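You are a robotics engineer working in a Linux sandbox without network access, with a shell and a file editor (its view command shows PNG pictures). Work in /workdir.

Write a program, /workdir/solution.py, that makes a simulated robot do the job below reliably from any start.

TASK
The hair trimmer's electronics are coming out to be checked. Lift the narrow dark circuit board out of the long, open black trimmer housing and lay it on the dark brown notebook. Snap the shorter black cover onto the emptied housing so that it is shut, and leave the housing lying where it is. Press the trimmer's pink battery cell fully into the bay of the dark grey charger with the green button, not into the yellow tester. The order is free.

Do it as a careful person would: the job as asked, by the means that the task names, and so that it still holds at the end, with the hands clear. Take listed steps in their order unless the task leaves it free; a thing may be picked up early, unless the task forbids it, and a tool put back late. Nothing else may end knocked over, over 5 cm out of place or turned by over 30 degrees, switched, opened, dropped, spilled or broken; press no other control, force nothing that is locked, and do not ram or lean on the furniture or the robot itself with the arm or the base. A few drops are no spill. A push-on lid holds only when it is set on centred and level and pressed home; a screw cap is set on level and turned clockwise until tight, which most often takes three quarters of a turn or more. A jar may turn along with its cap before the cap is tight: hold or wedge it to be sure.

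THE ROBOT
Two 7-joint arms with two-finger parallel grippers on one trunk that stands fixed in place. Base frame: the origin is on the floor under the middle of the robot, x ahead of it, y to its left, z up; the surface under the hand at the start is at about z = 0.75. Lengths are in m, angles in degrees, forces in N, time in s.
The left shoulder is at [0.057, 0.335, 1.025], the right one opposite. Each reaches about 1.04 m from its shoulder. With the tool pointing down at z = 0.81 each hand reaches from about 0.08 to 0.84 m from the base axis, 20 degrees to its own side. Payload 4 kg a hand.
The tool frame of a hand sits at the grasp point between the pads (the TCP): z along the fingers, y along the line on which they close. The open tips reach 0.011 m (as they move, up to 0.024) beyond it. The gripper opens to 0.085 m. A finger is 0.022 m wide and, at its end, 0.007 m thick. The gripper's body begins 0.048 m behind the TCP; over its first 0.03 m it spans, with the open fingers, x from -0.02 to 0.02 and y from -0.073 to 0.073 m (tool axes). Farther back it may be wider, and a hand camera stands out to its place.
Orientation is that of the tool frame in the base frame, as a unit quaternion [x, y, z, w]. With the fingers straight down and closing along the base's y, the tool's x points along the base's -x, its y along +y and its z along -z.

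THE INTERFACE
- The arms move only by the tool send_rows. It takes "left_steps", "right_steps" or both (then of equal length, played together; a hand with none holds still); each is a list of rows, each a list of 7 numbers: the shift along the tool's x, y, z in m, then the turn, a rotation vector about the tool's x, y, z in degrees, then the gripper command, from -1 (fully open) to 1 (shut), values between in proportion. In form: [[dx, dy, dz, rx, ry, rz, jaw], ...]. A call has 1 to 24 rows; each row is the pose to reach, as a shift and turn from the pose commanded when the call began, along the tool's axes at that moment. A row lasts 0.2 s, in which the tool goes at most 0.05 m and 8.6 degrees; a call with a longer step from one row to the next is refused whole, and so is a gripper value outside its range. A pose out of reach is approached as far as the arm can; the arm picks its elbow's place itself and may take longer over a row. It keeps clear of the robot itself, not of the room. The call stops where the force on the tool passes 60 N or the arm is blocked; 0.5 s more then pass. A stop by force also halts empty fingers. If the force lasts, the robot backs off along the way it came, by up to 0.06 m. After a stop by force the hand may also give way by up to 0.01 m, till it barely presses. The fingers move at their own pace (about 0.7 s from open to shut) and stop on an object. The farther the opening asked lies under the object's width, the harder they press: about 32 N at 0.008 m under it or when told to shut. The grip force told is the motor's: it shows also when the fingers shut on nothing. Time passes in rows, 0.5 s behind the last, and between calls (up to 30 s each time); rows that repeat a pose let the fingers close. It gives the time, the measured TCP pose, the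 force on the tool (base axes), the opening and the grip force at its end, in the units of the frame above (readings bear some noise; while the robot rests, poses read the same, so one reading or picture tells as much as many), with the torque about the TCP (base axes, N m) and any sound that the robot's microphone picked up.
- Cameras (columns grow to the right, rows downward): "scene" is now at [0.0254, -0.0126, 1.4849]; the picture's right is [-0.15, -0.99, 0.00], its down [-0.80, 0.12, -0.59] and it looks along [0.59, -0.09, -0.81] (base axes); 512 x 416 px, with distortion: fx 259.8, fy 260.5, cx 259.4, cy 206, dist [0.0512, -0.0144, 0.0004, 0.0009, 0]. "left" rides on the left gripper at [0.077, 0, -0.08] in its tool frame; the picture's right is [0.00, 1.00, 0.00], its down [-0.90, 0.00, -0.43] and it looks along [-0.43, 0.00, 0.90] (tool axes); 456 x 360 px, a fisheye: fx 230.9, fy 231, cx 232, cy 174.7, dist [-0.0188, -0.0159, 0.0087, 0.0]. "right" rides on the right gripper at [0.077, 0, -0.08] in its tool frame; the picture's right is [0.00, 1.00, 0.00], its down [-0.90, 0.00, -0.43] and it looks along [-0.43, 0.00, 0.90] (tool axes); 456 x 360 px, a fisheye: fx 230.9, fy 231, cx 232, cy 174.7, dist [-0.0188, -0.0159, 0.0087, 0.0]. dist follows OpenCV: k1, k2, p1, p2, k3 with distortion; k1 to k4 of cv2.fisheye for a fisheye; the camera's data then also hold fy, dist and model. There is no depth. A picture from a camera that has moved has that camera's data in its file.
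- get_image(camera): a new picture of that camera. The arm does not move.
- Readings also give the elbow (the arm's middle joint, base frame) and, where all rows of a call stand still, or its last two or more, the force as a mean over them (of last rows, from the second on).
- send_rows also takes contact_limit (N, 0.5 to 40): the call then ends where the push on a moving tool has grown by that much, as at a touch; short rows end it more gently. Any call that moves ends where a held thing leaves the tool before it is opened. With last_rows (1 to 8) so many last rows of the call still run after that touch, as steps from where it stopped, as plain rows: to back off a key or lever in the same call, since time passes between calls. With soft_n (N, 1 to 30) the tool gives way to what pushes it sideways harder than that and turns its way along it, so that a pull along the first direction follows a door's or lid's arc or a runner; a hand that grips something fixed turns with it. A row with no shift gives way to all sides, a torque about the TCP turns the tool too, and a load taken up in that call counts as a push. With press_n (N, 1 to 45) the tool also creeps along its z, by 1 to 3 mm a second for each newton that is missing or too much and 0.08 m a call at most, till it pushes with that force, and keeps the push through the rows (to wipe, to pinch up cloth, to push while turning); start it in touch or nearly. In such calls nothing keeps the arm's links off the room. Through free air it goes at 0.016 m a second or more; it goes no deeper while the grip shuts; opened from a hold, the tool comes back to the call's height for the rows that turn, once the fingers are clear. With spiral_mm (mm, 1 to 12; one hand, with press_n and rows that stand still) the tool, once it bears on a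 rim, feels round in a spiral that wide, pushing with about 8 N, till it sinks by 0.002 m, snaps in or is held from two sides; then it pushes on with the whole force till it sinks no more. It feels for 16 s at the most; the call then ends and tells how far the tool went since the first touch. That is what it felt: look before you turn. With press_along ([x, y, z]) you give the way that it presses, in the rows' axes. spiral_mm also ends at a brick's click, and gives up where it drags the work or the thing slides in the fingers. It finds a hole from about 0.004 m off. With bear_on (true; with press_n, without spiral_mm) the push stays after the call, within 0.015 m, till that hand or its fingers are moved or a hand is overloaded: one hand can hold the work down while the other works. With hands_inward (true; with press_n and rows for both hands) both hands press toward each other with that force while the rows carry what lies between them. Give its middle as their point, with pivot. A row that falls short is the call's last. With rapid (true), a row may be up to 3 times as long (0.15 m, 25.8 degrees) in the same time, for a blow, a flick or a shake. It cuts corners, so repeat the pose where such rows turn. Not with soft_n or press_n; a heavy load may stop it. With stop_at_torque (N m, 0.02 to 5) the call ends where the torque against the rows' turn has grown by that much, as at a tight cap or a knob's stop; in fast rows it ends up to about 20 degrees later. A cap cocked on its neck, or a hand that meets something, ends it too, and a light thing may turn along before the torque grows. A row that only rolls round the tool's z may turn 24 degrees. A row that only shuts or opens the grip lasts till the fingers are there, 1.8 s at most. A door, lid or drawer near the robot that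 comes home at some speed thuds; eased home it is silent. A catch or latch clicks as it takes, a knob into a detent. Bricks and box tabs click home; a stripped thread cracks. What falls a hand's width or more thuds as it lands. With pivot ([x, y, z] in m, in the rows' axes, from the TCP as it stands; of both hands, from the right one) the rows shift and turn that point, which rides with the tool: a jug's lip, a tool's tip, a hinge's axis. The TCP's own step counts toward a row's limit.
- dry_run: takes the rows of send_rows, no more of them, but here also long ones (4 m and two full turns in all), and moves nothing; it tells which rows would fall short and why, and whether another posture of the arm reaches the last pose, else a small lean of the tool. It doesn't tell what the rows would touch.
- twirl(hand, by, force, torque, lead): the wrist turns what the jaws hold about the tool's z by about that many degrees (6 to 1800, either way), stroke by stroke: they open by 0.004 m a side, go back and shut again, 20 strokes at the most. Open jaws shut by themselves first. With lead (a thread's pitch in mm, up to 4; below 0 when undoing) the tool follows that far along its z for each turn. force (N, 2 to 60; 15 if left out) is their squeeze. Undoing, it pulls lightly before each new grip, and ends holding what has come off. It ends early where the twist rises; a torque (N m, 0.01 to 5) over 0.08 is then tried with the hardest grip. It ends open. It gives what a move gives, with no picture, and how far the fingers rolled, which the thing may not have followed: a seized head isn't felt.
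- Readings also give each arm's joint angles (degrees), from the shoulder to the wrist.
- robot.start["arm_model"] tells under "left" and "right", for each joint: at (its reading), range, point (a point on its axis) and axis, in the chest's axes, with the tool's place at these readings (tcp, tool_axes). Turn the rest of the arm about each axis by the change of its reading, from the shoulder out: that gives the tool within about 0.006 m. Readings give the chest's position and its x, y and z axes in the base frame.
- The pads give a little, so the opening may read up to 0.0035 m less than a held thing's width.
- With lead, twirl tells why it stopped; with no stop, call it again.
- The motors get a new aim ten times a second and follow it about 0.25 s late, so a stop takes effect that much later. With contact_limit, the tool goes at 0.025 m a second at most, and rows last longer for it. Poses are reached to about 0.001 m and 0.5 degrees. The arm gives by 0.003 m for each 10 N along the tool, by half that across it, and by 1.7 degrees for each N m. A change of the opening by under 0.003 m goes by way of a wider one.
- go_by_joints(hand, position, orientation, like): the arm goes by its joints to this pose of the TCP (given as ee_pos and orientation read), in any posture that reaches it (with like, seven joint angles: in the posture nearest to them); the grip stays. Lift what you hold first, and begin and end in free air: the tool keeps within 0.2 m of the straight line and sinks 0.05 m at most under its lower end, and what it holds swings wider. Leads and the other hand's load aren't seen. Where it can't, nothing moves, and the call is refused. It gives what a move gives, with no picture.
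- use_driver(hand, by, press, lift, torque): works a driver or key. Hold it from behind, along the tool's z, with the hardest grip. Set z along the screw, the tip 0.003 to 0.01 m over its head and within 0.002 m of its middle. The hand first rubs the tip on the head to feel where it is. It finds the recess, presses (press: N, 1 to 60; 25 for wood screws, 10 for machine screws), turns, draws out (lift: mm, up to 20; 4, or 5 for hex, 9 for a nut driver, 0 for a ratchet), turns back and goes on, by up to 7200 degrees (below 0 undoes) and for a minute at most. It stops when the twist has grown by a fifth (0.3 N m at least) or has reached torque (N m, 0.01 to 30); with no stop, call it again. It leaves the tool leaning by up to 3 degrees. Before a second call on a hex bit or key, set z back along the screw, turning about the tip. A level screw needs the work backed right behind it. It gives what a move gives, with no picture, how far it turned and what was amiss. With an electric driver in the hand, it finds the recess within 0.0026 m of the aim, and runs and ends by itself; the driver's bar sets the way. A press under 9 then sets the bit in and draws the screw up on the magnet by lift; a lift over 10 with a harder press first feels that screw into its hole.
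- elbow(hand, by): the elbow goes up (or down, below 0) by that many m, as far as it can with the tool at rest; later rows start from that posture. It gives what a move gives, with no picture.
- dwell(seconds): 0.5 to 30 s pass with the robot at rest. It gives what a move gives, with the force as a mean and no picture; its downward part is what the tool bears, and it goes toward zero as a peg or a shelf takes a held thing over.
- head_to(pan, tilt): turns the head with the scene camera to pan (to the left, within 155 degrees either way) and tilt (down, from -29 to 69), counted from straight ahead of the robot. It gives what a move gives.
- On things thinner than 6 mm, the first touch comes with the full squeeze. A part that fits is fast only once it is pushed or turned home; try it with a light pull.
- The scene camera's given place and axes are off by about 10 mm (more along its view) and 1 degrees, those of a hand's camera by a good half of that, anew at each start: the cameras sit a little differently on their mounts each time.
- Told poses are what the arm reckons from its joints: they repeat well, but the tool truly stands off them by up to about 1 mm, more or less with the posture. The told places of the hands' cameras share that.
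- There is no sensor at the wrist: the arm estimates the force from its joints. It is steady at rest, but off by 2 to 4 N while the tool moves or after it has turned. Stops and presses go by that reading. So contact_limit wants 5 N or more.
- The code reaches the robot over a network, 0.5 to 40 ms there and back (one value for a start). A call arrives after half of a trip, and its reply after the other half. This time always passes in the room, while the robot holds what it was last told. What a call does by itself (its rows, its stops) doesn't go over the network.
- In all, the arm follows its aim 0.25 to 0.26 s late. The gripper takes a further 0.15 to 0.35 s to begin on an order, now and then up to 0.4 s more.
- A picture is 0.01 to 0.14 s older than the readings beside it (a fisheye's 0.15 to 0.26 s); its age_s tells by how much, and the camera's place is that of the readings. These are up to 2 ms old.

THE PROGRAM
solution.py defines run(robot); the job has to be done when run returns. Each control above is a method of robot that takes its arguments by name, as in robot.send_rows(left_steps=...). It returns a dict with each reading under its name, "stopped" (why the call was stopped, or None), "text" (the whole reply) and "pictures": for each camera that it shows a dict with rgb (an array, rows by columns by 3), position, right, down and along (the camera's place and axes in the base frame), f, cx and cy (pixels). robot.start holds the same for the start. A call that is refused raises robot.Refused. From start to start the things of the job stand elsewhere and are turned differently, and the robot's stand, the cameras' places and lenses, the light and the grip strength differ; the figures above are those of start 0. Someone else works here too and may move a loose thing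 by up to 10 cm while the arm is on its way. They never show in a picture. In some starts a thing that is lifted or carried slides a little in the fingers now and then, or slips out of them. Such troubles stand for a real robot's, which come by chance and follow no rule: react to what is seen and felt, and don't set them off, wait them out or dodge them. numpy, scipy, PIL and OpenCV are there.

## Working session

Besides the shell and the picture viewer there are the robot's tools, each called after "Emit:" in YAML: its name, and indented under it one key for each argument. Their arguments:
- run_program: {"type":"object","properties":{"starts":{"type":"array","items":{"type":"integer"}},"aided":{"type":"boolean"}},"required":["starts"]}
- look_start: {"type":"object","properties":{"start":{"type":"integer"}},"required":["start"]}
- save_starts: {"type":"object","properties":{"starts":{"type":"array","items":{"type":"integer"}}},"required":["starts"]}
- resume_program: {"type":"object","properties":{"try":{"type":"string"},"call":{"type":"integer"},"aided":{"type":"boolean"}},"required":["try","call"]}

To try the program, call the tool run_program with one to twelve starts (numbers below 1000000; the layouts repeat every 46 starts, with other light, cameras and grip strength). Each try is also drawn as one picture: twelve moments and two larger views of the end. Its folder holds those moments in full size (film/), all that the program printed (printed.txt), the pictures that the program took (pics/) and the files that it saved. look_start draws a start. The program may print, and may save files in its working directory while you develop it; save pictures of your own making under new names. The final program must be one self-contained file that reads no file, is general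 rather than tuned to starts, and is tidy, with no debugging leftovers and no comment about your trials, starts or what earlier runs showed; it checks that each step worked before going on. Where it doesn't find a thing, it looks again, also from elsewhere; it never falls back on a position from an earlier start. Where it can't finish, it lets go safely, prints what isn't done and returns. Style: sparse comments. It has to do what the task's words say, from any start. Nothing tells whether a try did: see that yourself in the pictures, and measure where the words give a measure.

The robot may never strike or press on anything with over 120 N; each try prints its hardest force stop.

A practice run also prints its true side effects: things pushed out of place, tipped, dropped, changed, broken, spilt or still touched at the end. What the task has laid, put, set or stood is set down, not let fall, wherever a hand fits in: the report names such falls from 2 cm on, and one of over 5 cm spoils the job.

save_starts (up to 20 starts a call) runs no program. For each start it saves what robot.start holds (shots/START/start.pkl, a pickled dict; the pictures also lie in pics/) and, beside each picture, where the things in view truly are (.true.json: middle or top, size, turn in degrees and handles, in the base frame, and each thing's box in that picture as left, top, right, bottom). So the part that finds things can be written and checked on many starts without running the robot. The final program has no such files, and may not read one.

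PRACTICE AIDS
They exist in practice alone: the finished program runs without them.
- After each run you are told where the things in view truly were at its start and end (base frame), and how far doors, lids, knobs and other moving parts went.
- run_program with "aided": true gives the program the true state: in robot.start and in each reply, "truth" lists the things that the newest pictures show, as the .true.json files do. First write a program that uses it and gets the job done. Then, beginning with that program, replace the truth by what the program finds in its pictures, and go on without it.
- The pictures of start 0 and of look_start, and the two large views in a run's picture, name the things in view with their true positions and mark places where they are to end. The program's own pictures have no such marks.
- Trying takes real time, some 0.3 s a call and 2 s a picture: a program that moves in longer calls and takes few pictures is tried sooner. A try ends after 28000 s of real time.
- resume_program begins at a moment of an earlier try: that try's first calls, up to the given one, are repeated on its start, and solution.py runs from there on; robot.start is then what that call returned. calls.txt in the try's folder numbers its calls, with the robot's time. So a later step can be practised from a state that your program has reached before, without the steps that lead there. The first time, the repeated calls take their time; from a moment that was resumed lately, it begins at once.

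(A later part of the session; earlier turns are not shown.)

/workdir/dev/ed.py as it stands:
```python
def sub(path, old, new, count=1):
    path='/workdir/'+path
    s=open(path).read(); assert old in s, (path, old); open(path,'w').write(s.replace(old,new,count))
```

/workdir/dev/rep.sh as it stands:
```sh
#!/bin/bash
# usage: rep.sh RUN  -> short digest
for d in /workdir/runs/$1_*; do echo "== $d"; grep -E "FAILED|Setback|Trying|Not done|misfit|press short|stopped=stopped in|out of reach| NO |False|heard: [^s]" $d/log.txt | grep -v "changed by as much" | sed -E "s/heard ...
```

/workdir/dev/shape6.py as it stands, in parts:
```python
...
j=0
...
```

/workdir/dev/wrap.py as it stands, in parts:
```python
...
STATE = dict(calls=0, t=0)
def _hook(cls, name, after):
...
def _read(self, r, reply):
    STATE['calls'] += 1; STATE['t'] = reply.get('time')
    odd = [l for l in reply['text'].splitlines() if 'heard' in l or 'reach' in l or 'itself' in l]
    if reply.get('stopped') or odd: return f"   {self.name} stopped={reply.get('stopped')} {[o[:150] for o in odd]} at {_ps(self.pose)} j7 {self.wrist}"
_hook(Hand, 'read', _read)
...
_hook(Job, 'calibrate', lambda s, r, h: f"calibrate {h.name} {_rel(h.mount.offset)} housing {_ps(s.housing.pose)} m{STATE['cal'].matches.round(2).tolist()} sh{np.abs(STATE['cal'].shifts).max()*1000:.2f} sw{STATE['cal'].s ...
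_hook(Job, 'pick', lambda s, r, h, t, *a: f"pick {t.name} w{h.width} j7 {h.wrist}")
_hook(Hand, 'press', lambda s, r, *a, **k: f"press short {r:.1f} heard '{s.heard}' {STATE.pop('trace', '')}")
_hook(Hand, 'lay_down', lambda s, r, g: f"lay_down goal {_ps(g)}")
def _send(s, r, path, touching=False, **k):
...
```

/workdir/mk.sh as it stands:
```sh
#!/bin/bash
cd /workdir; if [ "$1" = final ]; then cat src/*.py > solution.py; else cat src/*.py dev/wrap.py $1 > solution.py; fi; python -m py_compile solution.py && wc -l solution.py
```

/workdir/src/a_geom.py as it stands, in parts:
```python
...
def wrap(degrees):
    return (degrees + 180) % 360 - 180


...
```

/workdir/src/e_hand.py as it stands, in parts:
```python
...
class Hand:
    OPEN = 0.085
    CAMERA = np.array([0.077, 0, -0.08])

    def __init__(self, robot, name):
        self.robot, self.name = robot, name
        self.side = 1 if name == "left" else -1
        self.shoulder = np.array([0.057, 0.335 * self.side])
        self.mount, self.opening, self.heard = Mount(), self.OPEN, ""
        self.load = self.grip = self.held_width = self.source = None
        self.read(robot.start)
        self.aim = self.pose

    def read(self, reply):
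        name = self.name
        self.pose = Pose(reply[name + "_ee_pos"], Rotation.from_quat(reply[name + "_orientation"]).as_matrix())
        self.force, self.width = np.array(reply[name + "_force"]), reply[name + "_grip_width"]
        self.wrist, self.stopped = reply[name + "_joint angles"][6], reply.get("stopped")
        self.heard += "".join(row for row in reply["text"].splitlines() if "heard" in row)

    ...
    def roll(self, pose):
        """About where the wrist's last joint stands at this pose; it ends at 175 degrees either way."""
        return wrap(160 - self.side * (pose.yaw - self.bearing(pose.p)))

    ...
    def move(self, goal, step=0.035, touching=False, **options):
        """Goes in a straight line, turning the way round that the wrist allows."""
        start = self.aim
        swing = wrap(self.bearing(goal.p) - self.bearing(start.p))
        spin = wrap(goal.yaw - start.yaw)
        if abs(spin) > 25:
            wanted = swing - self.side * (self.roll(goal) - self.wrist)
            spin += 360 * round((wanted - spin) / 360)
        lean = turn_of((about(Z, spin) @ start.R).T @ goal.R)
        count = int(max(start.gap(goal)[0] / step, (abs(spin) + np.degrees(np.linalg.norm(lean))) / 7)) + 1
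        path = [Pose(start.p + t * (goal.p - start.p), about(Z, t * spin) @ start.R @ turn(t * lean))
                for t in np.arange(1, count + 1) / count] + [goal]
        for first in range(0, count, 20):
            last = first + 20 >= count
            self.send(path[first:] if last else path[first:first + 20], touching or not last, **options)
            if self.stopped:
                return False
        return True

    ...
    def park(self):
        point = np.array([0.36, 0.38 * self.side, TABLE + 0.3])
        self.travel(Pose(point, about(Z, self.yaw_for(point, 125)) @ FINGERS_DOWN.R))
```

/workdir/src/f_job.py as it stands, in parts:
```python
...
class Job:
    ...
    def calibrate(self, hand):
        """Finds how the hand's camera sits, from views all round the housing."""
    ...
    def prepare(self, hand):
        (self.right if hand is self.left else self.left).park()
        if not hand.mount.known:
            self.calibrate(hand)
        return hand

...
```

```bash
cd /workdir && python - <<'E'
import sys; sys.path.insert(0,'dev')
from ed import sub
sub('src/e_hand.py','''        self.wrist, self.stopped = reply[name + "_joint angles"][6], reply.get("stopped")
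''','''        self.joints, self.stopped = np.array(reply[name + "_joint angles"]), reply.get("stopped")
''')
sub('src/e_hand.py','(self.roll(goal) - self.wrist)','(self.roll(goal) - self.joints[6])')
sub('src/e_hand.py','''    CAMERA = np.array([0.077, 0, -0.08])
''','''    CAMERA = np.array([0.077, 0, -0.08])
    POSTURE = [0, 10, 0, 100, 0, 70, 130]
''')
open('src/e_hand.py','a').write('''XX''')
s=open('src/e_hand.py').read()
s=s[:-2].rstrip('\n')+'''

    def unwind(self):
        """Leaves a mirrored posture, in which a joint would run out on the way across the bench."""
        if np.abs(self.joints - self.POSTURE)[:6].max() < 110:
            return
        self.park()
        try:
            self.read(self.robot.go_by_joints(hand=self.name, position=self.pose.p.tolist(), like=self.POSTURE,
                                              orientation=Rotation.from_matrix(self.pose.R).as_quat().tolist()))
        except self.robot.Refused:
            return
        self.aim = self.pose


'''
open('src/e_hand.py','w').write(s)
sub('src/f_job.py','''        if not hand.mount.known:
            self.calibrate(hand)
        return hand''','''        hand.unwind()
        if not hand.mount.known:
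            self.calibrate(hand)
        return hand''')
s=open('dev/wrap.py').read().replace('j7 {self.wrist}','j {self.joints.round().tolist()}').replace('j7 {h.wrist}','j {h.joints.round().tolist()}')
s=s.replace("_hook(Hand, 'lay_down'","_hook(Hand, 'unwind', lambda s, r: f\"unwind {s.name} {s.joints.tolist()} range {STATE.get('j'+s.name)}\")\n_hook(Hand, 'park', lambda s, r: f\"   park {s.name} range {STATE.get('j'+s.name).round().tolist()}\")\n_hook(Hand, 'lay_down'")
s=s.replace("    odd = [l","    j = STATE.get('j'+self.name, np.array([self.joints] * 2)); STATE['j'+self.name] = np.array([np.minimum(j[0], self.joints), np.maximum(j[1], self.joints)])\n    odd = [l")
s=s.replace(" range {STATE.get('j'+s.name)}\")","\")")
open('dev/wrap.py','w').write(s)
E
./mk.sh; sed -n '/^\[211/,$p' runs/033_start138/log.txt | cut -c1-200 | head -30; grep -h "press short" runs/033_start139/log.txt | cut -c1-250
```

```text
1071 solution.py
[211 v37] confirm notebook True from (390.2 -352.1 750.4) y134.7 t0.0 -> (390.3 -352.1 750.3) y134.7 t0.0 [1.0, 1.0, 1.0]
[220 v39] confirm board True from (376.0 -85.9 752.0) y0.0 t0.0 -> (369.5 -8.6 755.5) y93.0 t4.6 [0.82, 0.37, 0.29]
[232 v41]    settle board (369.3 -8.3 756.7) y92.1 t7.7 m[0.97, 0.93] sh0.23
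[237 v42]    settle board (369.2 -8.0 757.0) y92.1 t9.1 m[0.96, 0.93, 0.77] sh0.69
[241 v42] pick board w0.0481 j7 118.3
[244 v43]    grip board (-2.6 -0.4 31.3) r[3.8, 4.6, 90.4] m0.89 w0.0481
[244 v43]    settle notebook (390.5 -351.4 750.7) y134.6 t0.2 m[1.0, 1.0] sh0.68
[245 v43]    right stopped=stopped in row 5 (right hand): the force on the tool changed by as much as was asked; the commanded pose now lies on the row's line, as far along as the tool got [] at (389.
[247 v43] lay_down goal (386.3 -347.8 792.6) y-38.5 t5.5
[251 v44] confirm notebook True from (390.5 -351.4 750.7) y134.6 t0.2 -> (390.4 -352.1 750.6) y134.7 t0.0 [1.0, 1.0, 1.0]
[254 v45] confirm board True from (391.7 -353.6 763.4) y52.6 t3.6 -> (390.7 -353.4 762.6) y53.6 t3.7 [0.89, 0.86, 0.35]
[260 v46] confirm housing True from (369.8 0.4 749.7) y91.0 t0.1 -> (375.9 -5.0 748.5) y92.0 t0.0 [1.0, 1.0, 0.72]
[287 v52] calibrate left (-0.5 -4.3 -4.0) r[-0.0, -0.3, 0.5] housing (369.7 -4.8 750.3) y91.9 t0.0 m[0.95, 0.72, 0.79, 0.97, 0.85, 0.85] sh0.63 sw-0.11
[291 v53] confirm housing True from (369.7 -4.8 750.3) y91.9 t0.0 -> (370.5 -4.9 750.4) y91.4 t0.0 [1.0, 1.0, 0.73]
[302 v55]    settle housing (369.9 -5.0 750.2) y91.8 t0.0 m[0.73, 0.95] sh0.30
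[307 v56] confirm cover True from (317.1 147.6 749.9) y90.4 t4.9 -> (319.4 149.5 754.3) y90.2 t4.4 [1.0, 0.77, 0.76]
[319 v58]    settle cover (319.5 149.2 754.6) y90.0 t4.5 m[0.82, 1.0] sh0.47
[324 v59]    settle cover (319.7 149.0 754.5) y90.0 t4.3 m[0.82, 1.0, 1.0] sh0.50
[328 v59] pick cover w0.0324 j7 78.6
[332 v60]    grip cover (0.7 0.1 23.9) r[-0.0, -0.4, -0.1] m0.99 w0.0324
[332 v60]    settle housing (369.9 -5.2 750.3) y91.7 t0.0 m[0.73, 0.95, 1.0] sh0.36
[339 v60]    left stopped=None ['heard: snap'] at (370.1 17.3 788.2) y91.9 t0.5 j7 57.8
[343 v60] press short 0.6 heard 'heard: snap'  790.5:0 790.2:2 790.0:5 789.5:5 789.4:8 788.2:10 788.2:11 788.1:16 788.1:19
[357 v62]    settle cover (369.8 17.0 764.2) y92.0 t0.4 m[0.75, 0.85] sh0.36
   misfit cover 0.8 0.9 (0.2 -0.6 0.6) r[-0.3, -0.2, 0.3]
Not done: the cell is not in the charger.
[102 v17] press short 1.1 heard ''  814.1:-2 813.4:-2 812.9:2 812.3:3 808.2:-2 808.0:-0 806.0:-1 804.6:-1 804.5:2 804.5:6 804.5:7 804.4:11 804.4:13 804.4:16
[124 v18] press short -2.7 heard ''  820.3:-3 818.1:-2 817.0:-2 816.1:-2 813.5:-3 813.1:-1 811.6:0 811.3:2 811.2:5 811.1:6 810.7:9 810.6:11 810.8:14 810.8:16
[277 v45] press short -0.8 heard ''  792.0:0 791.2:-0 791.0:3 790.9:5 790.8:9 790.7:11 790.5:15 790.4:16 790.2:18 789.6:22 789.1:22 788.9:22 787.7:26
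[311 v47] press short -3.8 heard 'heard: snap'  808.2:-0 806.2:-0 805.1:-0 803.0:0 802.1:0 800.4:0 799.3:1 799.2:4 799.1:6 799.0:7 798.9:11 798.6:12 797.6:15 797.5:18
```

Emit:
run_program:
  starts: [138,46]

```text
start 138: the program ran to its end; ended at 420 s after 296 calls; force stops 0; side effects: none; picture: runs/035_start138/film.png
truly, at the start (base frame, m): circuit board middle [0.37, 0.022, 0.76], turned 90.0 degrees; dark notebook middle [0.391, -0.351, 0.755], turned 134.0 degrees; trimmer housing middle [0.37, 0.001, 0.757], turned 90.0 degrees; battery cell middle [0.386, 0.233, 0.757], turned -93.0 degrees; cell charger bay top [0.601, 0.378, 0.774], turned 18.0 degrees; contact cleaner nozzle middle [0.584, -0.366, 0.964], slid to -0.0 (shut 0.0, open 0.003); flux tin lid middle [0.584, -0.098, 0.768], turned 90.0 degrees; computer mouse middle [0.585, -0.2, 0.772], turned 174.0 degrees; flux tin middle [0.584, -0.098, 0.761], turned 90.0 degrees; flux brush middle [0.518, -0.103, 0.754], turned -92.0 degrees; cordless soldering iron middle [0.654, -0.05, 0.784], turned 90.0 degrees; brass wool pot middle [0.584, -0.018, 0.766], turned 90.0 degrees; soldering iron stand middle [0.654, -0.078, 0.77], turned 90.0 degrees; contact cleaner can middle [0.584, -0.358, 0.853], turned 90.0 degrees; stubby screwdriver middle [0.518, -0.26, 0.766], turned 95.0 degrees; charger button middle [0.581, 0.341, 0.775], slid to -0.0 (shut 0.0, open 0.001)
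truly, at the end (base frame, m): circuit board middle [0.39, -0.355, 0.77], turned 52.0 degrees; dark notebook middle [0.391, -0.351, 0.755], turned 134.0 degrees; trimmer housing middle [0.371, 0.0, 0.757], turned 92.0 degrees; battery cell middle [0.602, 0.377, 0.781], turned 18.0 degrees; cell charger bay top [0.601, 0.378, 0.774], turned 18.0 degrees; contact cleaner nozzle middle [0.584, -0.366, 0.964], slid to -0.0 (shut 0.0, open 0.003); notebook cover middle [0.391, -0.351, 0.761], turned to -0.0 degrees (shut 0.0, open 178.0); contact cleaner can middle [0.584, -0.358, 0.853], turned 90.0 degrees; cell charger plug middle [0.575, 0.477, 0.806], turned 0.0 degrees; cell charger cord middle [0.538, 0.401, 0.763]; stubby screwdriver middle [0.518, -0.26, 0.766], turned 95.0 degrees; stiff cleaning brush middle [0.522, -0.532, 0.754], turned 93.0 degrees; clear tape roll middle [0.582, -0.298, 0.762], turned 90.0 degrees; cell charger middle [0.607, 0.362, 0.768], turned 18.0 degrees; thermal pad blister pack middle [0.62, -0.435, 0.756], turned 78.0 degrees; computer mouse middle [0.585, -0.2, 0.772], turned 174.0 degrees
truly, parts that move: contact cleaner nozzle slides from 0 (shut) to 3 (open) mm: -0 at the start, -0 to -0 on the way, -0 at the end; charger button slides from 0 (shut) to 1 (open) mm: -0 at the start, -0 to -0 on the way, -0 at the end; notebook cover turns from 0 (shut) to 178 (open) degrees: -0 at the start, -0 to -0 on the way, -0 at the end; trimmer power button slides from 0 (shut) to 1 (open) mm: -0 at the start, -0 to -0 on the way, -0 at the end; motor spring clip slides from -1 (shut) to 1 (open) mm: -0.6 at the start, -0.6 to -0.6 on the way, -0.6 at the end; circuit board spring contact slides from -1 (shut) to 2 (open) mm: -0.6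 at the start, -0.6 to -0.6 on the way, -0.6 at the end; soldering iron button slides from 0 (shut) to 1 (open) mm: -0 at the start, -0 to -0 on the way, -0 at the end; cell tester spring contact slides from -1 (shut) to 2 (open) mm: -0.6 at the start, -0.6 to -0.6 on the way, -0.6 at the end
All three steps are done.

start 46: the program ran to its end; ended at 428 s after 297 calls; force stops 0; side effects: none; picture: runs/035_start46/film.png
truly, at the start (base frame, m): circuit board middle [0.37, 0.022, 0.76], turned 90.0 degrees; dark notebook middle [0.391, -0.35, 0.755], turned 134.0 degrees; trimmer housing middle [0.37, 0.001, 0.757], turned 90.0 degrees; battery cell middle [0.386, 0.233, 0.757], turned -93.0 degrees; cell charger bay top [0.601, 0.378, 0.774], turned 18.0 degrees; flux brush middle [0.518, -0.103, 0.754], turned -92.0 degrees; flux tin lid middle [0.584, -0.098, 0.768], turned 90.0 degrees; flux tin middle [0.584, -0.098, 0.761], turned 90.0 degrees; contact cleaner nozzle middle [0.584, -0.366, 0.964], slid to -0.0 (shut 0.0, open 0.003); brass wool pot middle [0.584, -0.018, 0.766], turned 90.0 degrees; computer mouse middle [0.585, -0.2, 0.772], turned 174.0 degrees; cordless soldering iron middle [0.654, -0.05, 0.784], turned 90.0 degrees; stubby screwdriver middle [0.518, -0.26, 0.766], turned 95.0 degrees; cell charger cord middle [0.537, 0.401, 0.763]; soldering iron stand middle [0.654, -0.078, 0.77], turned 90.0 degrees; cell charger plug middle [0.575, 0.477, 0.806], turned 0.0 degrees
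truly, at the end (base frame, m): circuit board middle [0.39, -0.355, 0.77], turned 52.0 degrees; dark notebook middle [0.391, -0.35, 0.755], turned 134.0 degrees; trimmer housing middle [0.371, 0.0, 0.757], turned 91.0 degrees; battery cell middle [0.602, 0.378, 0.781], turned 18.0 degrees; cell charger bay top [0.602, 0.378, 0.774], turned 17.0 degrees; contact cleaner nozzle middle [0.584, -0.366, 0.964], slid to -0.0 (shut 0.0, open 0.003); notebook cover middle [0.391, -0.35, 0.761], turned to -0.0 degrees (shut 0.0, open 178.0); contact cleaner can middle [0.584, -0.358, 0.853], turned 90.0 degrees; cell charger plug middle [0.575, 0.477, 0.806], turned 0.0 degrees; cell charger cord middle [0.538, 0.401, 0.763]; stubby screwdriver middle [0.518, -0.26, 0.766], turned 95.0 degrees; stiff cleaning brush middle [0.522, -0.532, 0.754], turned 93.0 degrees; clear tape roll middle [0.582, -0.298, 0.762], turned 90.0 degrees; cell charger middle [0.607, 0.362, 0.768], turned 17.0 degrees; thermal pad blister pack middle [0.62, -0.435, 0.756], turned 78.0 degrees; computer mouse middle [0.585, -0.2, 0.772], turned 174.0 degrees
truly, parts that move: contact cleaner nozzle slides from 0 (shut) to 3 (open) mm: -0 at the start, -0 to -0 on the way, -0 at the end; notebook cover turns from 0 (shut) to 178 (open) degrees: -0 at the start, -0 to -0 on the way, -0 at the end; trimmer power button slides from 0 (shut) to 1 (open) mm: -0 at the start, -0 to -0 on the way, -0 at the end; motor spring clip slides from -1 (shut) to 1 (open) mm: -0.6 at the start, -0.6 to -0.6 on the way, -0.6 at the end; circuit board spring contact slides from -1 (shut) to 2 (open) mm: -0.6 at the start, -0.6 to -0.6 on the way, -0.6 at the end; soldering iron button slides from 0 (shut) to 1 (open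) mm: -0 at the start, -0 to -0 on the way, -0 at the end; charger button slides from 0 (shut) to 1 (open) mm: -0 at the start, -0 to -0 on the way, -0 at the end; cell tester spring contact slides from -1 (shut) to 2 (open) mm: -0.6 at the start, -0.6 to -0.6 on the way, -0.6 at the end
All three steps are done.
```

```bash
cd /workdir && dev/rep.sh 035 120 14 | grep -v "press short" | sed -E 's/ r\[.*//'; for d in runs/035_*; do grep -h "unwind" $d/log.txt | head -1; grep -h "park" $d/log.txt | tail -2; done
```

```text
== /workdir/runs/035_start138
   misfit cell 1.1 0.2 (-0.1 -1.1 -0.1)
   misfit cover 0.5 0.9 (0.4 -0.2 0.8)
== /workdir/runs/035_start46
   misfit cell 0.8 0.6 (-0.0 -0.6 0.6)
   misfit cover 0.9 1.0 (-0.8 -0.3 0.6)
[7 v-1] unwind left [-7.2, 0.1, 2.3, 105.8, 0.1, 74.0, 146.5]
[297 v48]    park left range [[-7.0, -46.0, -23.0, 52.0, -57.0, 16.0, -86.0], [139.0, 55.0, 82.0, 134.0, 46.0, 96.0, 170.0]]
[298 v48]    park right range [[-33.0, 0.0, -45.0, 67.0, -24.0, 17.0, -87.0], [83.0, 44.0, 33.0, 134.0, 32.0, 86.0, 149.0]]
[7 v-1] unwind left [-8.4, -0.1, 1.0, 106.0, 0.3, 73.8, 146.1]
[298 v47]    park left range [[-8.0, -45.0, -24.0, 53.0, -57.0, 16.0, -86.0], [139.0, 55.0, 82.0, 134.0, 45.0, 98.0, 170.0]]
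[299 v47]    park right range [[-21.0, 0.0, -36.0, 73.0, -31.0, 17.0, -81.0], [89.0, 42.0, 42.0, 134.0, 26.0, 83.0, 153.0]]
```

```bash
cd /workdir && cat mk.sh && wc -l src/*.py && cat src/f_job.py
```

```text
#!/bin/bash
cd /workdir; if [ "$1" = final ]; then cat src/*.py > solution.py; else cat src/*.py dev/wrap.py $1 > solution.py; fi; python -m py_compile solution.py && wc -l solution.py
   86 src/a_geom.py
  156 src/b_vision.py
  110 src/c_fit.py
  113 src/d_things.py
  190 src/e_hand.py
  348 src/f_job.py
 1003 total
# ---------------------------------------------------------------- the job

BOARD_BED = local(24.5, 0, 2)
COVER_SEAT = local(22, 0, 13.3)
BAY = local(0, 16.8, 7)


def holds(tips, width, turns, aside=0.0):
    """Poses of the tool in a thing's frame, with the finger tips at this height (mm)."""
    return [local(0, aside, tips + tip_reach(width) / MM, yaw) @ FINGERS_DOWN for yaw in turns]


def misfit(thing, seat):
    """How far (mm) a thing's corners are off a seat, across and in height."""
    error = ((seat.inverse() @ thing.pose)(thing.corners) - thing.corners) / MM
    return np.abs(error[:, :2]).max(), np.abs(error[:, 2]).max()


class Job:
    def __init__(self, robot):
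        self.robot, self.left, self.right = robot, Hand(robot, "left"), Hand(robot, "right")
        self.housing = Thing("housing", HOUSING_OUTLINE, dark, local(), box=(66, 18, 0, 14), slack=(3, 0.1, 0.1),
                             sight=(0.18, 0.025))
        self.notebook = Thing("notebook", NOTEBOOK_OUTLINE, brown, local(), box=(53, 74, 0, 11), slack=(3, 0.1, 0.1),
                              sight=(0.22, 0.04), grain=3.0)
        self.charger = Thing("charger", CHARGER_OUTLINE, dark, local(z=25), box=(52, 38, -24, 13), slack=(4, 4, 4),
                             sight=(0.18, 0.035))
        self.board = Thing("board", BOARD_OUTLINE, dark, local(z=2), box=(44, 13, 0, 16), slack=(6, 0.1, 3),
                           sight=(0.16, 0.015), grain=1.0, carry=19, play=(4, 1, 2, 0.5, 5, 1))
        self.tipped = Thing("tipped board", BOARD_BACK, plain, local(z=9, roll=45), box=(36, 12, -2, 0),
                            slack=(6, 15, 3), sight=(0.15, 0.06), grain=1.5, carry=25)
        self.cover = Thing("cover", COVER_OUTLINE + COVER_REST, dark, local(z=4.5, pitch=5), box=(45, 16.5, -3, 12),
                           slack=(6, 0.1, 3), sight=(0.16, 0.04), carry=22, play=(6, 0.5, 2, 0.1, 3, 1),
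                           held_outline=COVER_OUTLINE)
        self.cell = Thing("cell", cell_outline, pink, local(z=7), box=(22, 7, -7, 7), slack=(4, 0.1, 0.5),
                          sight=(0.14, 0.095), grain=1.8, carry=42, play=(6, 0.3, 0.7, 0.1, 0.7, 0.2))
        self.lying, self.surveys = self.board, []

    # ------------------------------------------------------------ looking

    def sightings(self, hand, thing, view):
        def weight(pose):
            if thing is self.tipped:
                return 0.92 * (25 < pose.tilt < 80 and unit(pose.inverse()(view.camera.p))[2] > 0.35)
            if thing is self.cover:
                # Over the housing, the cover shows fewer edges; what lies low there is the housing itself.
                x, y, z = self.housing.pose.inverse()(pose.p) / MM
                return 1.0 if abs(x) > 70 or abs(y) > 20 else 1.15 * (z > 10)
            return 1.18 if thing is self.board else 1.0

        found = [(likeness * weight(pose), pose) for likeness, pose in thing.sightings(view) if hand.reaches(pose.p)]
        return sorted(found, key=lambda pair: -pair[0]) or [(0.0, view.tool)]

    def confirm(self, hand, thing, guess, least=0.75):
        """Looks closely at where a thing is thought to be."""
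        if guess is None or not hand.reaches(guess.p):
            return False
        point, roll = guess.p, 125
        for _ in range(3):
            spot = np.array([*point[:2], TABLE + thing.rest.p[2]])
            try:
                view = hand.look(spot, hand.yaw_for(spot, roll), thing.sight[0] + 0.03, 0.04)
            except OutOfReach:
                break
            likeness, pose = self.sightings(hand, thing, view)[0]
            centred = np.linalg.norm((pose.p - point)[:2]) < 0.03
            if likeness > least and centred:
                thing.pose, thing.views = pose, [view]
                return True
            if likeness < 0.55 or pose.gap(guess)[0] > 0.15:
                break
            point, roll = pose.p, roll - 65 * centred
        return False

    def wide_views(self, hand, near):
        spots = [(x, y * hand.side) for x, y in ((0.38, 0.16), (0.55, 0.3), (0.38, -0.06), (0.33, 0.38), (0.54, 0.08))]
        if near is None:
            yield from self.surveys[::-1]
        elif hand.reaches(near.p):
            spots.insert(0, near.p[:2])
        for spot in spots:
            point = np.array([*spot, TABLE])
            try:
                self.surveys.append(hand.look(point, hand.yaw_for(point, 125), 0.37, 0.06))
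            except OutOfReach:
                continue
            yield self.surveys[-1]

    def search(self, hand, thing, near):
        """Looks over the bench from high up, and closely at what may be the thing."""
        sightings, refuted = [], []

        def check(least):
            for likeness, pose in sorted(sightings, key=lambda pair: -pair[0]):
                if likeness > least and len(refuted) < 4 and all(pose.gap(other)[0] > 0.03 for other in refuted):
                    if self.confirm(hand, thing, pose):
                        return True
                    refuted.append(pose)
            return False

        for view in self.wide_views(hand, near):
            sightings += self.sightings(hand, thing, view)
            if check(0.85):
                return True
        sightings = [(likeness, pose) for likeness, pose in sightings if not near or pose.gap(near)[0] < 0.2]
        return check(0.65) or self.confirm(hand, thing, near, 0.58)

    def find(self, hand, *looks):
        """Finds a thing; of several ways it may look, the first is the one it was last seen in."""
        near = looks[0].pose
        for seek in (self.confirm, self.search):
            for thing in sorted(looks, key=lambda look: look is self.tipped):
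                if seek(hand, thing, near):
                    return thing
        raise Trouble(f"the {looks[0].name} is not to be seen")

    def examine(self, hand, thing, yaw):
        """Measures a thing from two opposite sides, ending at this yaw."""
        thing.settle([hand.look(thing.pose.p, yaw + back, *thing.sight) for back in (180, 0)], (12, 8, 5, 3, 2))

    def calibrate(self, hand):
        """Finds how the hand's camera sits, from views all round the housing."""
        housing = self.housing
        self.find(hand, housing)
        fits = []
        for roll, height, before, pitch in ((125, 0.165, 0.03, 0), (55, 0.175, -0.01, 22), (-35, 0.165, 0.03, 0),
                                            (-35, 0.25, -0.04, 22), (-100, 0.17, 0.0, 12), (20, 0.16, 0.04, -5)):
            point = np.array([*housing.pose.p[:2], TABLE])
            view = hand.look(point, hand.yaw_for(point, roll), height, before, pitch)
            near = [pose for _, pose in housing.sightings(view) if abs(wrap(pose.yaw - housing.pose.yaw)) < 10]
            fits.append(max((housing.fit([view], pose) for pose in near[:1] + [housing.pose]), key=lambda f: f.match))
        views = [fit.views[0] for fit in fits]
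        joint = Fit(views, housing.outline, Pose(point, housing.pose.R), [15, 15, 3, 0.1, 0.1, 12], reaches=())
        joint.traces = [fit.traces[0] for fit in fits]
        joint.solve((30, 15, 8, 4, 2, 1, 0.5), calibrate=True)
        joint.refine((4, 2, 2), calibrate=True)
        if np.sort(joint.matches)[1] < 0.55 or np.abs(joint.shifts).max() > 0.0015:
            hand.mount.offset = Pose([0, 0, 0])
            raise Trouble("the housing does not look the same from all sides")
        hand.mount.known = True
        housing.pose, housing.views = joint.pose, views

    # ------------------------------------------------------------ handling

    def prepare(self, hand):
        (self.right if hand is self.left else self.left).park()
        hand.unwind()
        if not hand.mount.known:
            self.calibrate(hand)
        return hand

    def pick(self, hand, thing, hold, widths, opening):
        hand.opening = opening
        hand.travel(thing.pose @ hold @ local(z=-32))
        if not thing.still_there(hand.view()):
            raise Trouble(f"the {thing.name} has been moved")
        goal = thing.pose @ hold
        hand.go(goal @ local(z=-18), 0.01)
        if not hand.move(goal, 0.004, contact_limit=8) and hand.pose.gap(goal)[0] > 0.0025:
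            hand.withdraw()
            raise Trouble(f"the fingers met something at the {thing.name}")
        hand.set_opening(0.0, touching=True)
        if not widths[0] < hand.width / MM < widths[1]:
            hand.set_opening(opening, touching=True)
            hand.withdraw()
            raise Trouble(f"the fingers missed the {thing.name}")
        hand.load, hand.grip, hand.held_width, hand.source = thing, hand.pose.inverse() @ thing.pose, hand.width, goal
        hand.grip.p[1] = hold.inverse().p[1]
        hand.go(goal.shifted(0.017 * Z), 0.005)

    def bring(self, hand, target, seat, gaps, within):
        """Brings the held thing over its seat on the target; tells the tool's pose with the thing seated."""
        def goal():
            return target.pose @ seat @ hand.grip.inverse()

        stage = 0
        for _ in range(9):
            hand.travel(goal().shifted(gaps[stage] * target.pose.R[:, 2]))
            if not target.still_there(hand.view(), within):
                self.find(hand, target)
                self.examine(hand, target, goal().yaw)
                stage = 0
                continue
            shift, angle = hand.pose.gap(goal().shifted(gaps[stage] * target.pose.R[:, 2]))
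            if stage == len(gaps) - 1 and shift < within and angle < 1000 * within:
                return goal()
            stage = min(stage + 1, len(gaps) - 1)
        raise Trouble(f"the {hand.load.name} cannot be lined up with the {target.name}")

    def easiest(self, hand, options, *places):
        return min(options, key=lambda hold: max(abs(hand.roll(place @ hold)) for place in places))

    def push_home(self, hand, top, yaw, force):
        """Presses with the shut fingers on a point of a thing."""
        goal = top @ local(z=tip_reach(0) / MM, yaw=yaw) @ FINGERS_DOWN
        hand.opening = 0.0
        hand.travel(goal @ local(z=-20))
        hand.set_opening(0.0)
        hand.press(goal, force, start=8, early=8)
        hand.withdraw()

    # ------------------------------------------------------------ the cell

    def plus_end(self):
        """1 or -1: the end of the cell that shows a nub and a ring, where the other is plain."""
        unevenness = {}
        for view in self.cell.views:
            end = np.sign(self.cell.pose.inverse()(view.camera.p)[0])
            face = view.patch(self.cell.pose @ local(end * 21.4, pitch=90), np.linspace(-2, 2, 9),
                              np.linspace(-4, 4, 17))[0]
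            unevenness[end] = cv2.GaussianBlur(face[..., 1], (0, 0), 0.8).std(axis=0).mean() / view.brightness
        return max(unevenness, key=unevenness.get)

    def cell_misfit(self):
        return min(misfit(self.cell, self.charger.pose @ BAY @ local(yaw=yaw)) for yaw in (0, 180))

    def insert_cell(self, hand):
        cell, charger = self.cell, self.charger
        if self.plus_end() < 0:
            cell.pose = cell.pose @ local(yaw=180)
        hold = self.easiest(hand, holds(-3.8, 0.014, (0, 180)), cell.pose, charger.pose @ BAY)
        self.pick(hand, cell, hold, (11, 17), 0.023)
        for _ in range(3):
            goal = self.bring(hand, charger, BAY, [0.024, 0.016], 0.0015)
            if hand.press(goal, 17, start=12, early=99) < 4.5:
                break
            hand.withdraw(20)
        else:
            raise Trouble("the cell does not go into the bay")
        hand.release(0.022)
        charger.settle([hand.view()])

    def charge_cell(self):
        hand, cell, charger = self.prepare(self.left), self.cell, self.charger
        self.find(hand, charger)
        self.examine(hand, charger, hand.yaw_for(charger.pose.p, 110))
        self.find(hand, cell)
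        self.examine(hand, cell, cell.pose.yaw)
        if self.cell_misfit()[0] > 4:
            self.insert_cell(hand)
        yaw = 180 * (abs(wrap(hand.pose.yaw - charger.pose.yaw)) > 90)
        self.push_home(hand, charger.pose @ BAY @ local(z=7), yaw, 18)
        self.examine(hand, charger, charger.pose.yaw + yaw)
        cell.pose, cell.views = charger.pose @ BAY, []
        cell.settle(charger.views)
        across, height = self.cell_misfit()
        if across > 3 or height > 2.8:
            raise Trouble("the cell is not down in the bay")

    # ------------------------------------------------------------ the board

    def board_is_on_notebook(self, hand):
        self.find(hand, self.notebook)
        self.lying = self.find(hand, self.lying, self.tipped if self.lying is self.board else self.board)
        ends = (self.notebook.pose.inverse() @ self.lying.pose)(self.board.corners * [0.75, 1, 0]) / MM
        return self.lying is self.board and np.all(np.abs(ends[:, :2]) < self.notebook.box[:2])

    def take_flat_board(self, hand):
        """Takes the board by its two battery plates; tells how it is to be set down."""
        board = self.board
        options = holds(9.2, 0.0482, (-90, 90), 1.0)
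        hold = options[0] if abs(hand.roll(board.pose @ options[0])) < 150 else options[1]
        self.examine(hand, board, (board.pose @ hold).yaw)
        self.pick(hand, board, hold, (45, 51), 0.056)
        return local(yaw=hand.yaw_for(self.notebook.pose.p, 125) - hold.yaw)

    def take_tipped_board(self, hand):
        """Pinches the raised edge; set down leaning the other way, the board then sinks onto its back."""
        board = self.tipped
        self.examine(hand, board, board.pose.yaw)
        twist = max(0, 57 - board.pose.tilt)
        pinch = local(y=3, roll=twist - 90)
        hold = self.easiest(hand, [pinch @ hold for hold in holds(0, 0.0, (0, 180))], board.pose)
        self.pick(hand, board, hold, (-3, 9), 0.02)
        hand.grip = (local(roll=-twist) @ hold).inverse()
        return local(z=10.5, yaw=hand.bearing(self.notebook.pose.p) + 155, roll=122)

    def lay_board(self):
        hand, notebook = self.prepare(self.right), self.notebook
        self.board.pose = self.board.pose or self.housing.pose @ BOARD_BED
        if self.board_is_on_notebook(hand):
            return
        lie = self.take_flat_board(hand) if self.lying is self.board else self.take_tipped_board(hand)
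        hand.lay_down(self.bring(hand, notebook, local(z=11, yaw=-notebook.pose.yaw) @ lie, [0.009], 0.012))
        if not self.board_is_on_notebook(hand):
            raise Trouble("the board does not lie flat on the notebook")

    def housing_is_empty(self):
        return self.lying.pose is not None and self.lying.pose.gap(self.housing.pose @ BOARD_BED)[0] > 0.05

    # ------------------------------------------------------------ the cover

    def cover_sits(self, hand, yaw):
        self.examine(hand, self.cover, yaw)
        across, height = misfit(self.cover, self.housing.pose @ COVER_SEAT)
        return across < 8 and height < 5 if "snap" in hand.heard else across < 3.5 and height < 3.5

    def shut_housing(self):
        hand, cover, housing = self.prepare(self.left), self.cover, self.housing
        if cover.pose is None:
            self.find(hand, housing)
            self.examine(hand, housing, hand.yaw_for(housing.pose.p, 100))
        self.find(hand, cover)
        hold = self.easiest(hand, holds(1.3, 0.0324, (0, 180)), cover.pose, housing.pose)
        if self.cover_sits(hand, (cover.pose @ hold).yaw) and "snap" in hand.heard:
            return
        self.pick(hand, cover, hold, (29.5, 35.5), 0.043)
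        hand.heard = ""
        for _ in range(3):
            goal = self.bring(hand, housing, COVER_SEAT, [0.012], 0.0015)
            if hand.press(goal, 24) < 1.5 or "snap" in hand.heard:
                break
            hand.withdraw(12)
        else:
            raise Trouble("the cover does not go down on the housing")
        hand.release(0.043)
        sits = self.cover_sits(hand, goal.yaw)
        if sits and "snap" not in hand.heard:
            self.push_home(hand, cover.pose @ local(z=12), hold.yaw, 26)
            sits = self.cover_sits(hand, goal.yaw)
        if not (sits and "snap" in hand.heard):
            raise Trouble("the cover has not snapped on")

    # ------------------------------------------------------------ trying again

    def attempt(self, step, tries=6):
        for _ in range(tries):
            try:
                self.left.put_back()
                self.right.put_back()
                step()
                return True
            except (Trouble, self.robot.Refused) as trouble:
                print(f"Setback: {trouble}.")
        return False


def run(robot):
    job, undone = Job(robot), []
    if not job.attempt(job.charge_cell):
        undone.append("the cell is not in the charger")
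    if not job.attempt(job.lay_board):
        undone.append("the board is not on the notebook")
    if not (job.housing_is_empty() and job.attempt(job.shut_housing)):
        undone.append("the cover is not on the housing")
    job.attempt(job.left.park, 3)
    job.attempt(job.right.park, 3)
    print(f"Not done: {'; '.join(undone)}." if undone else "All three steps are done.")
```

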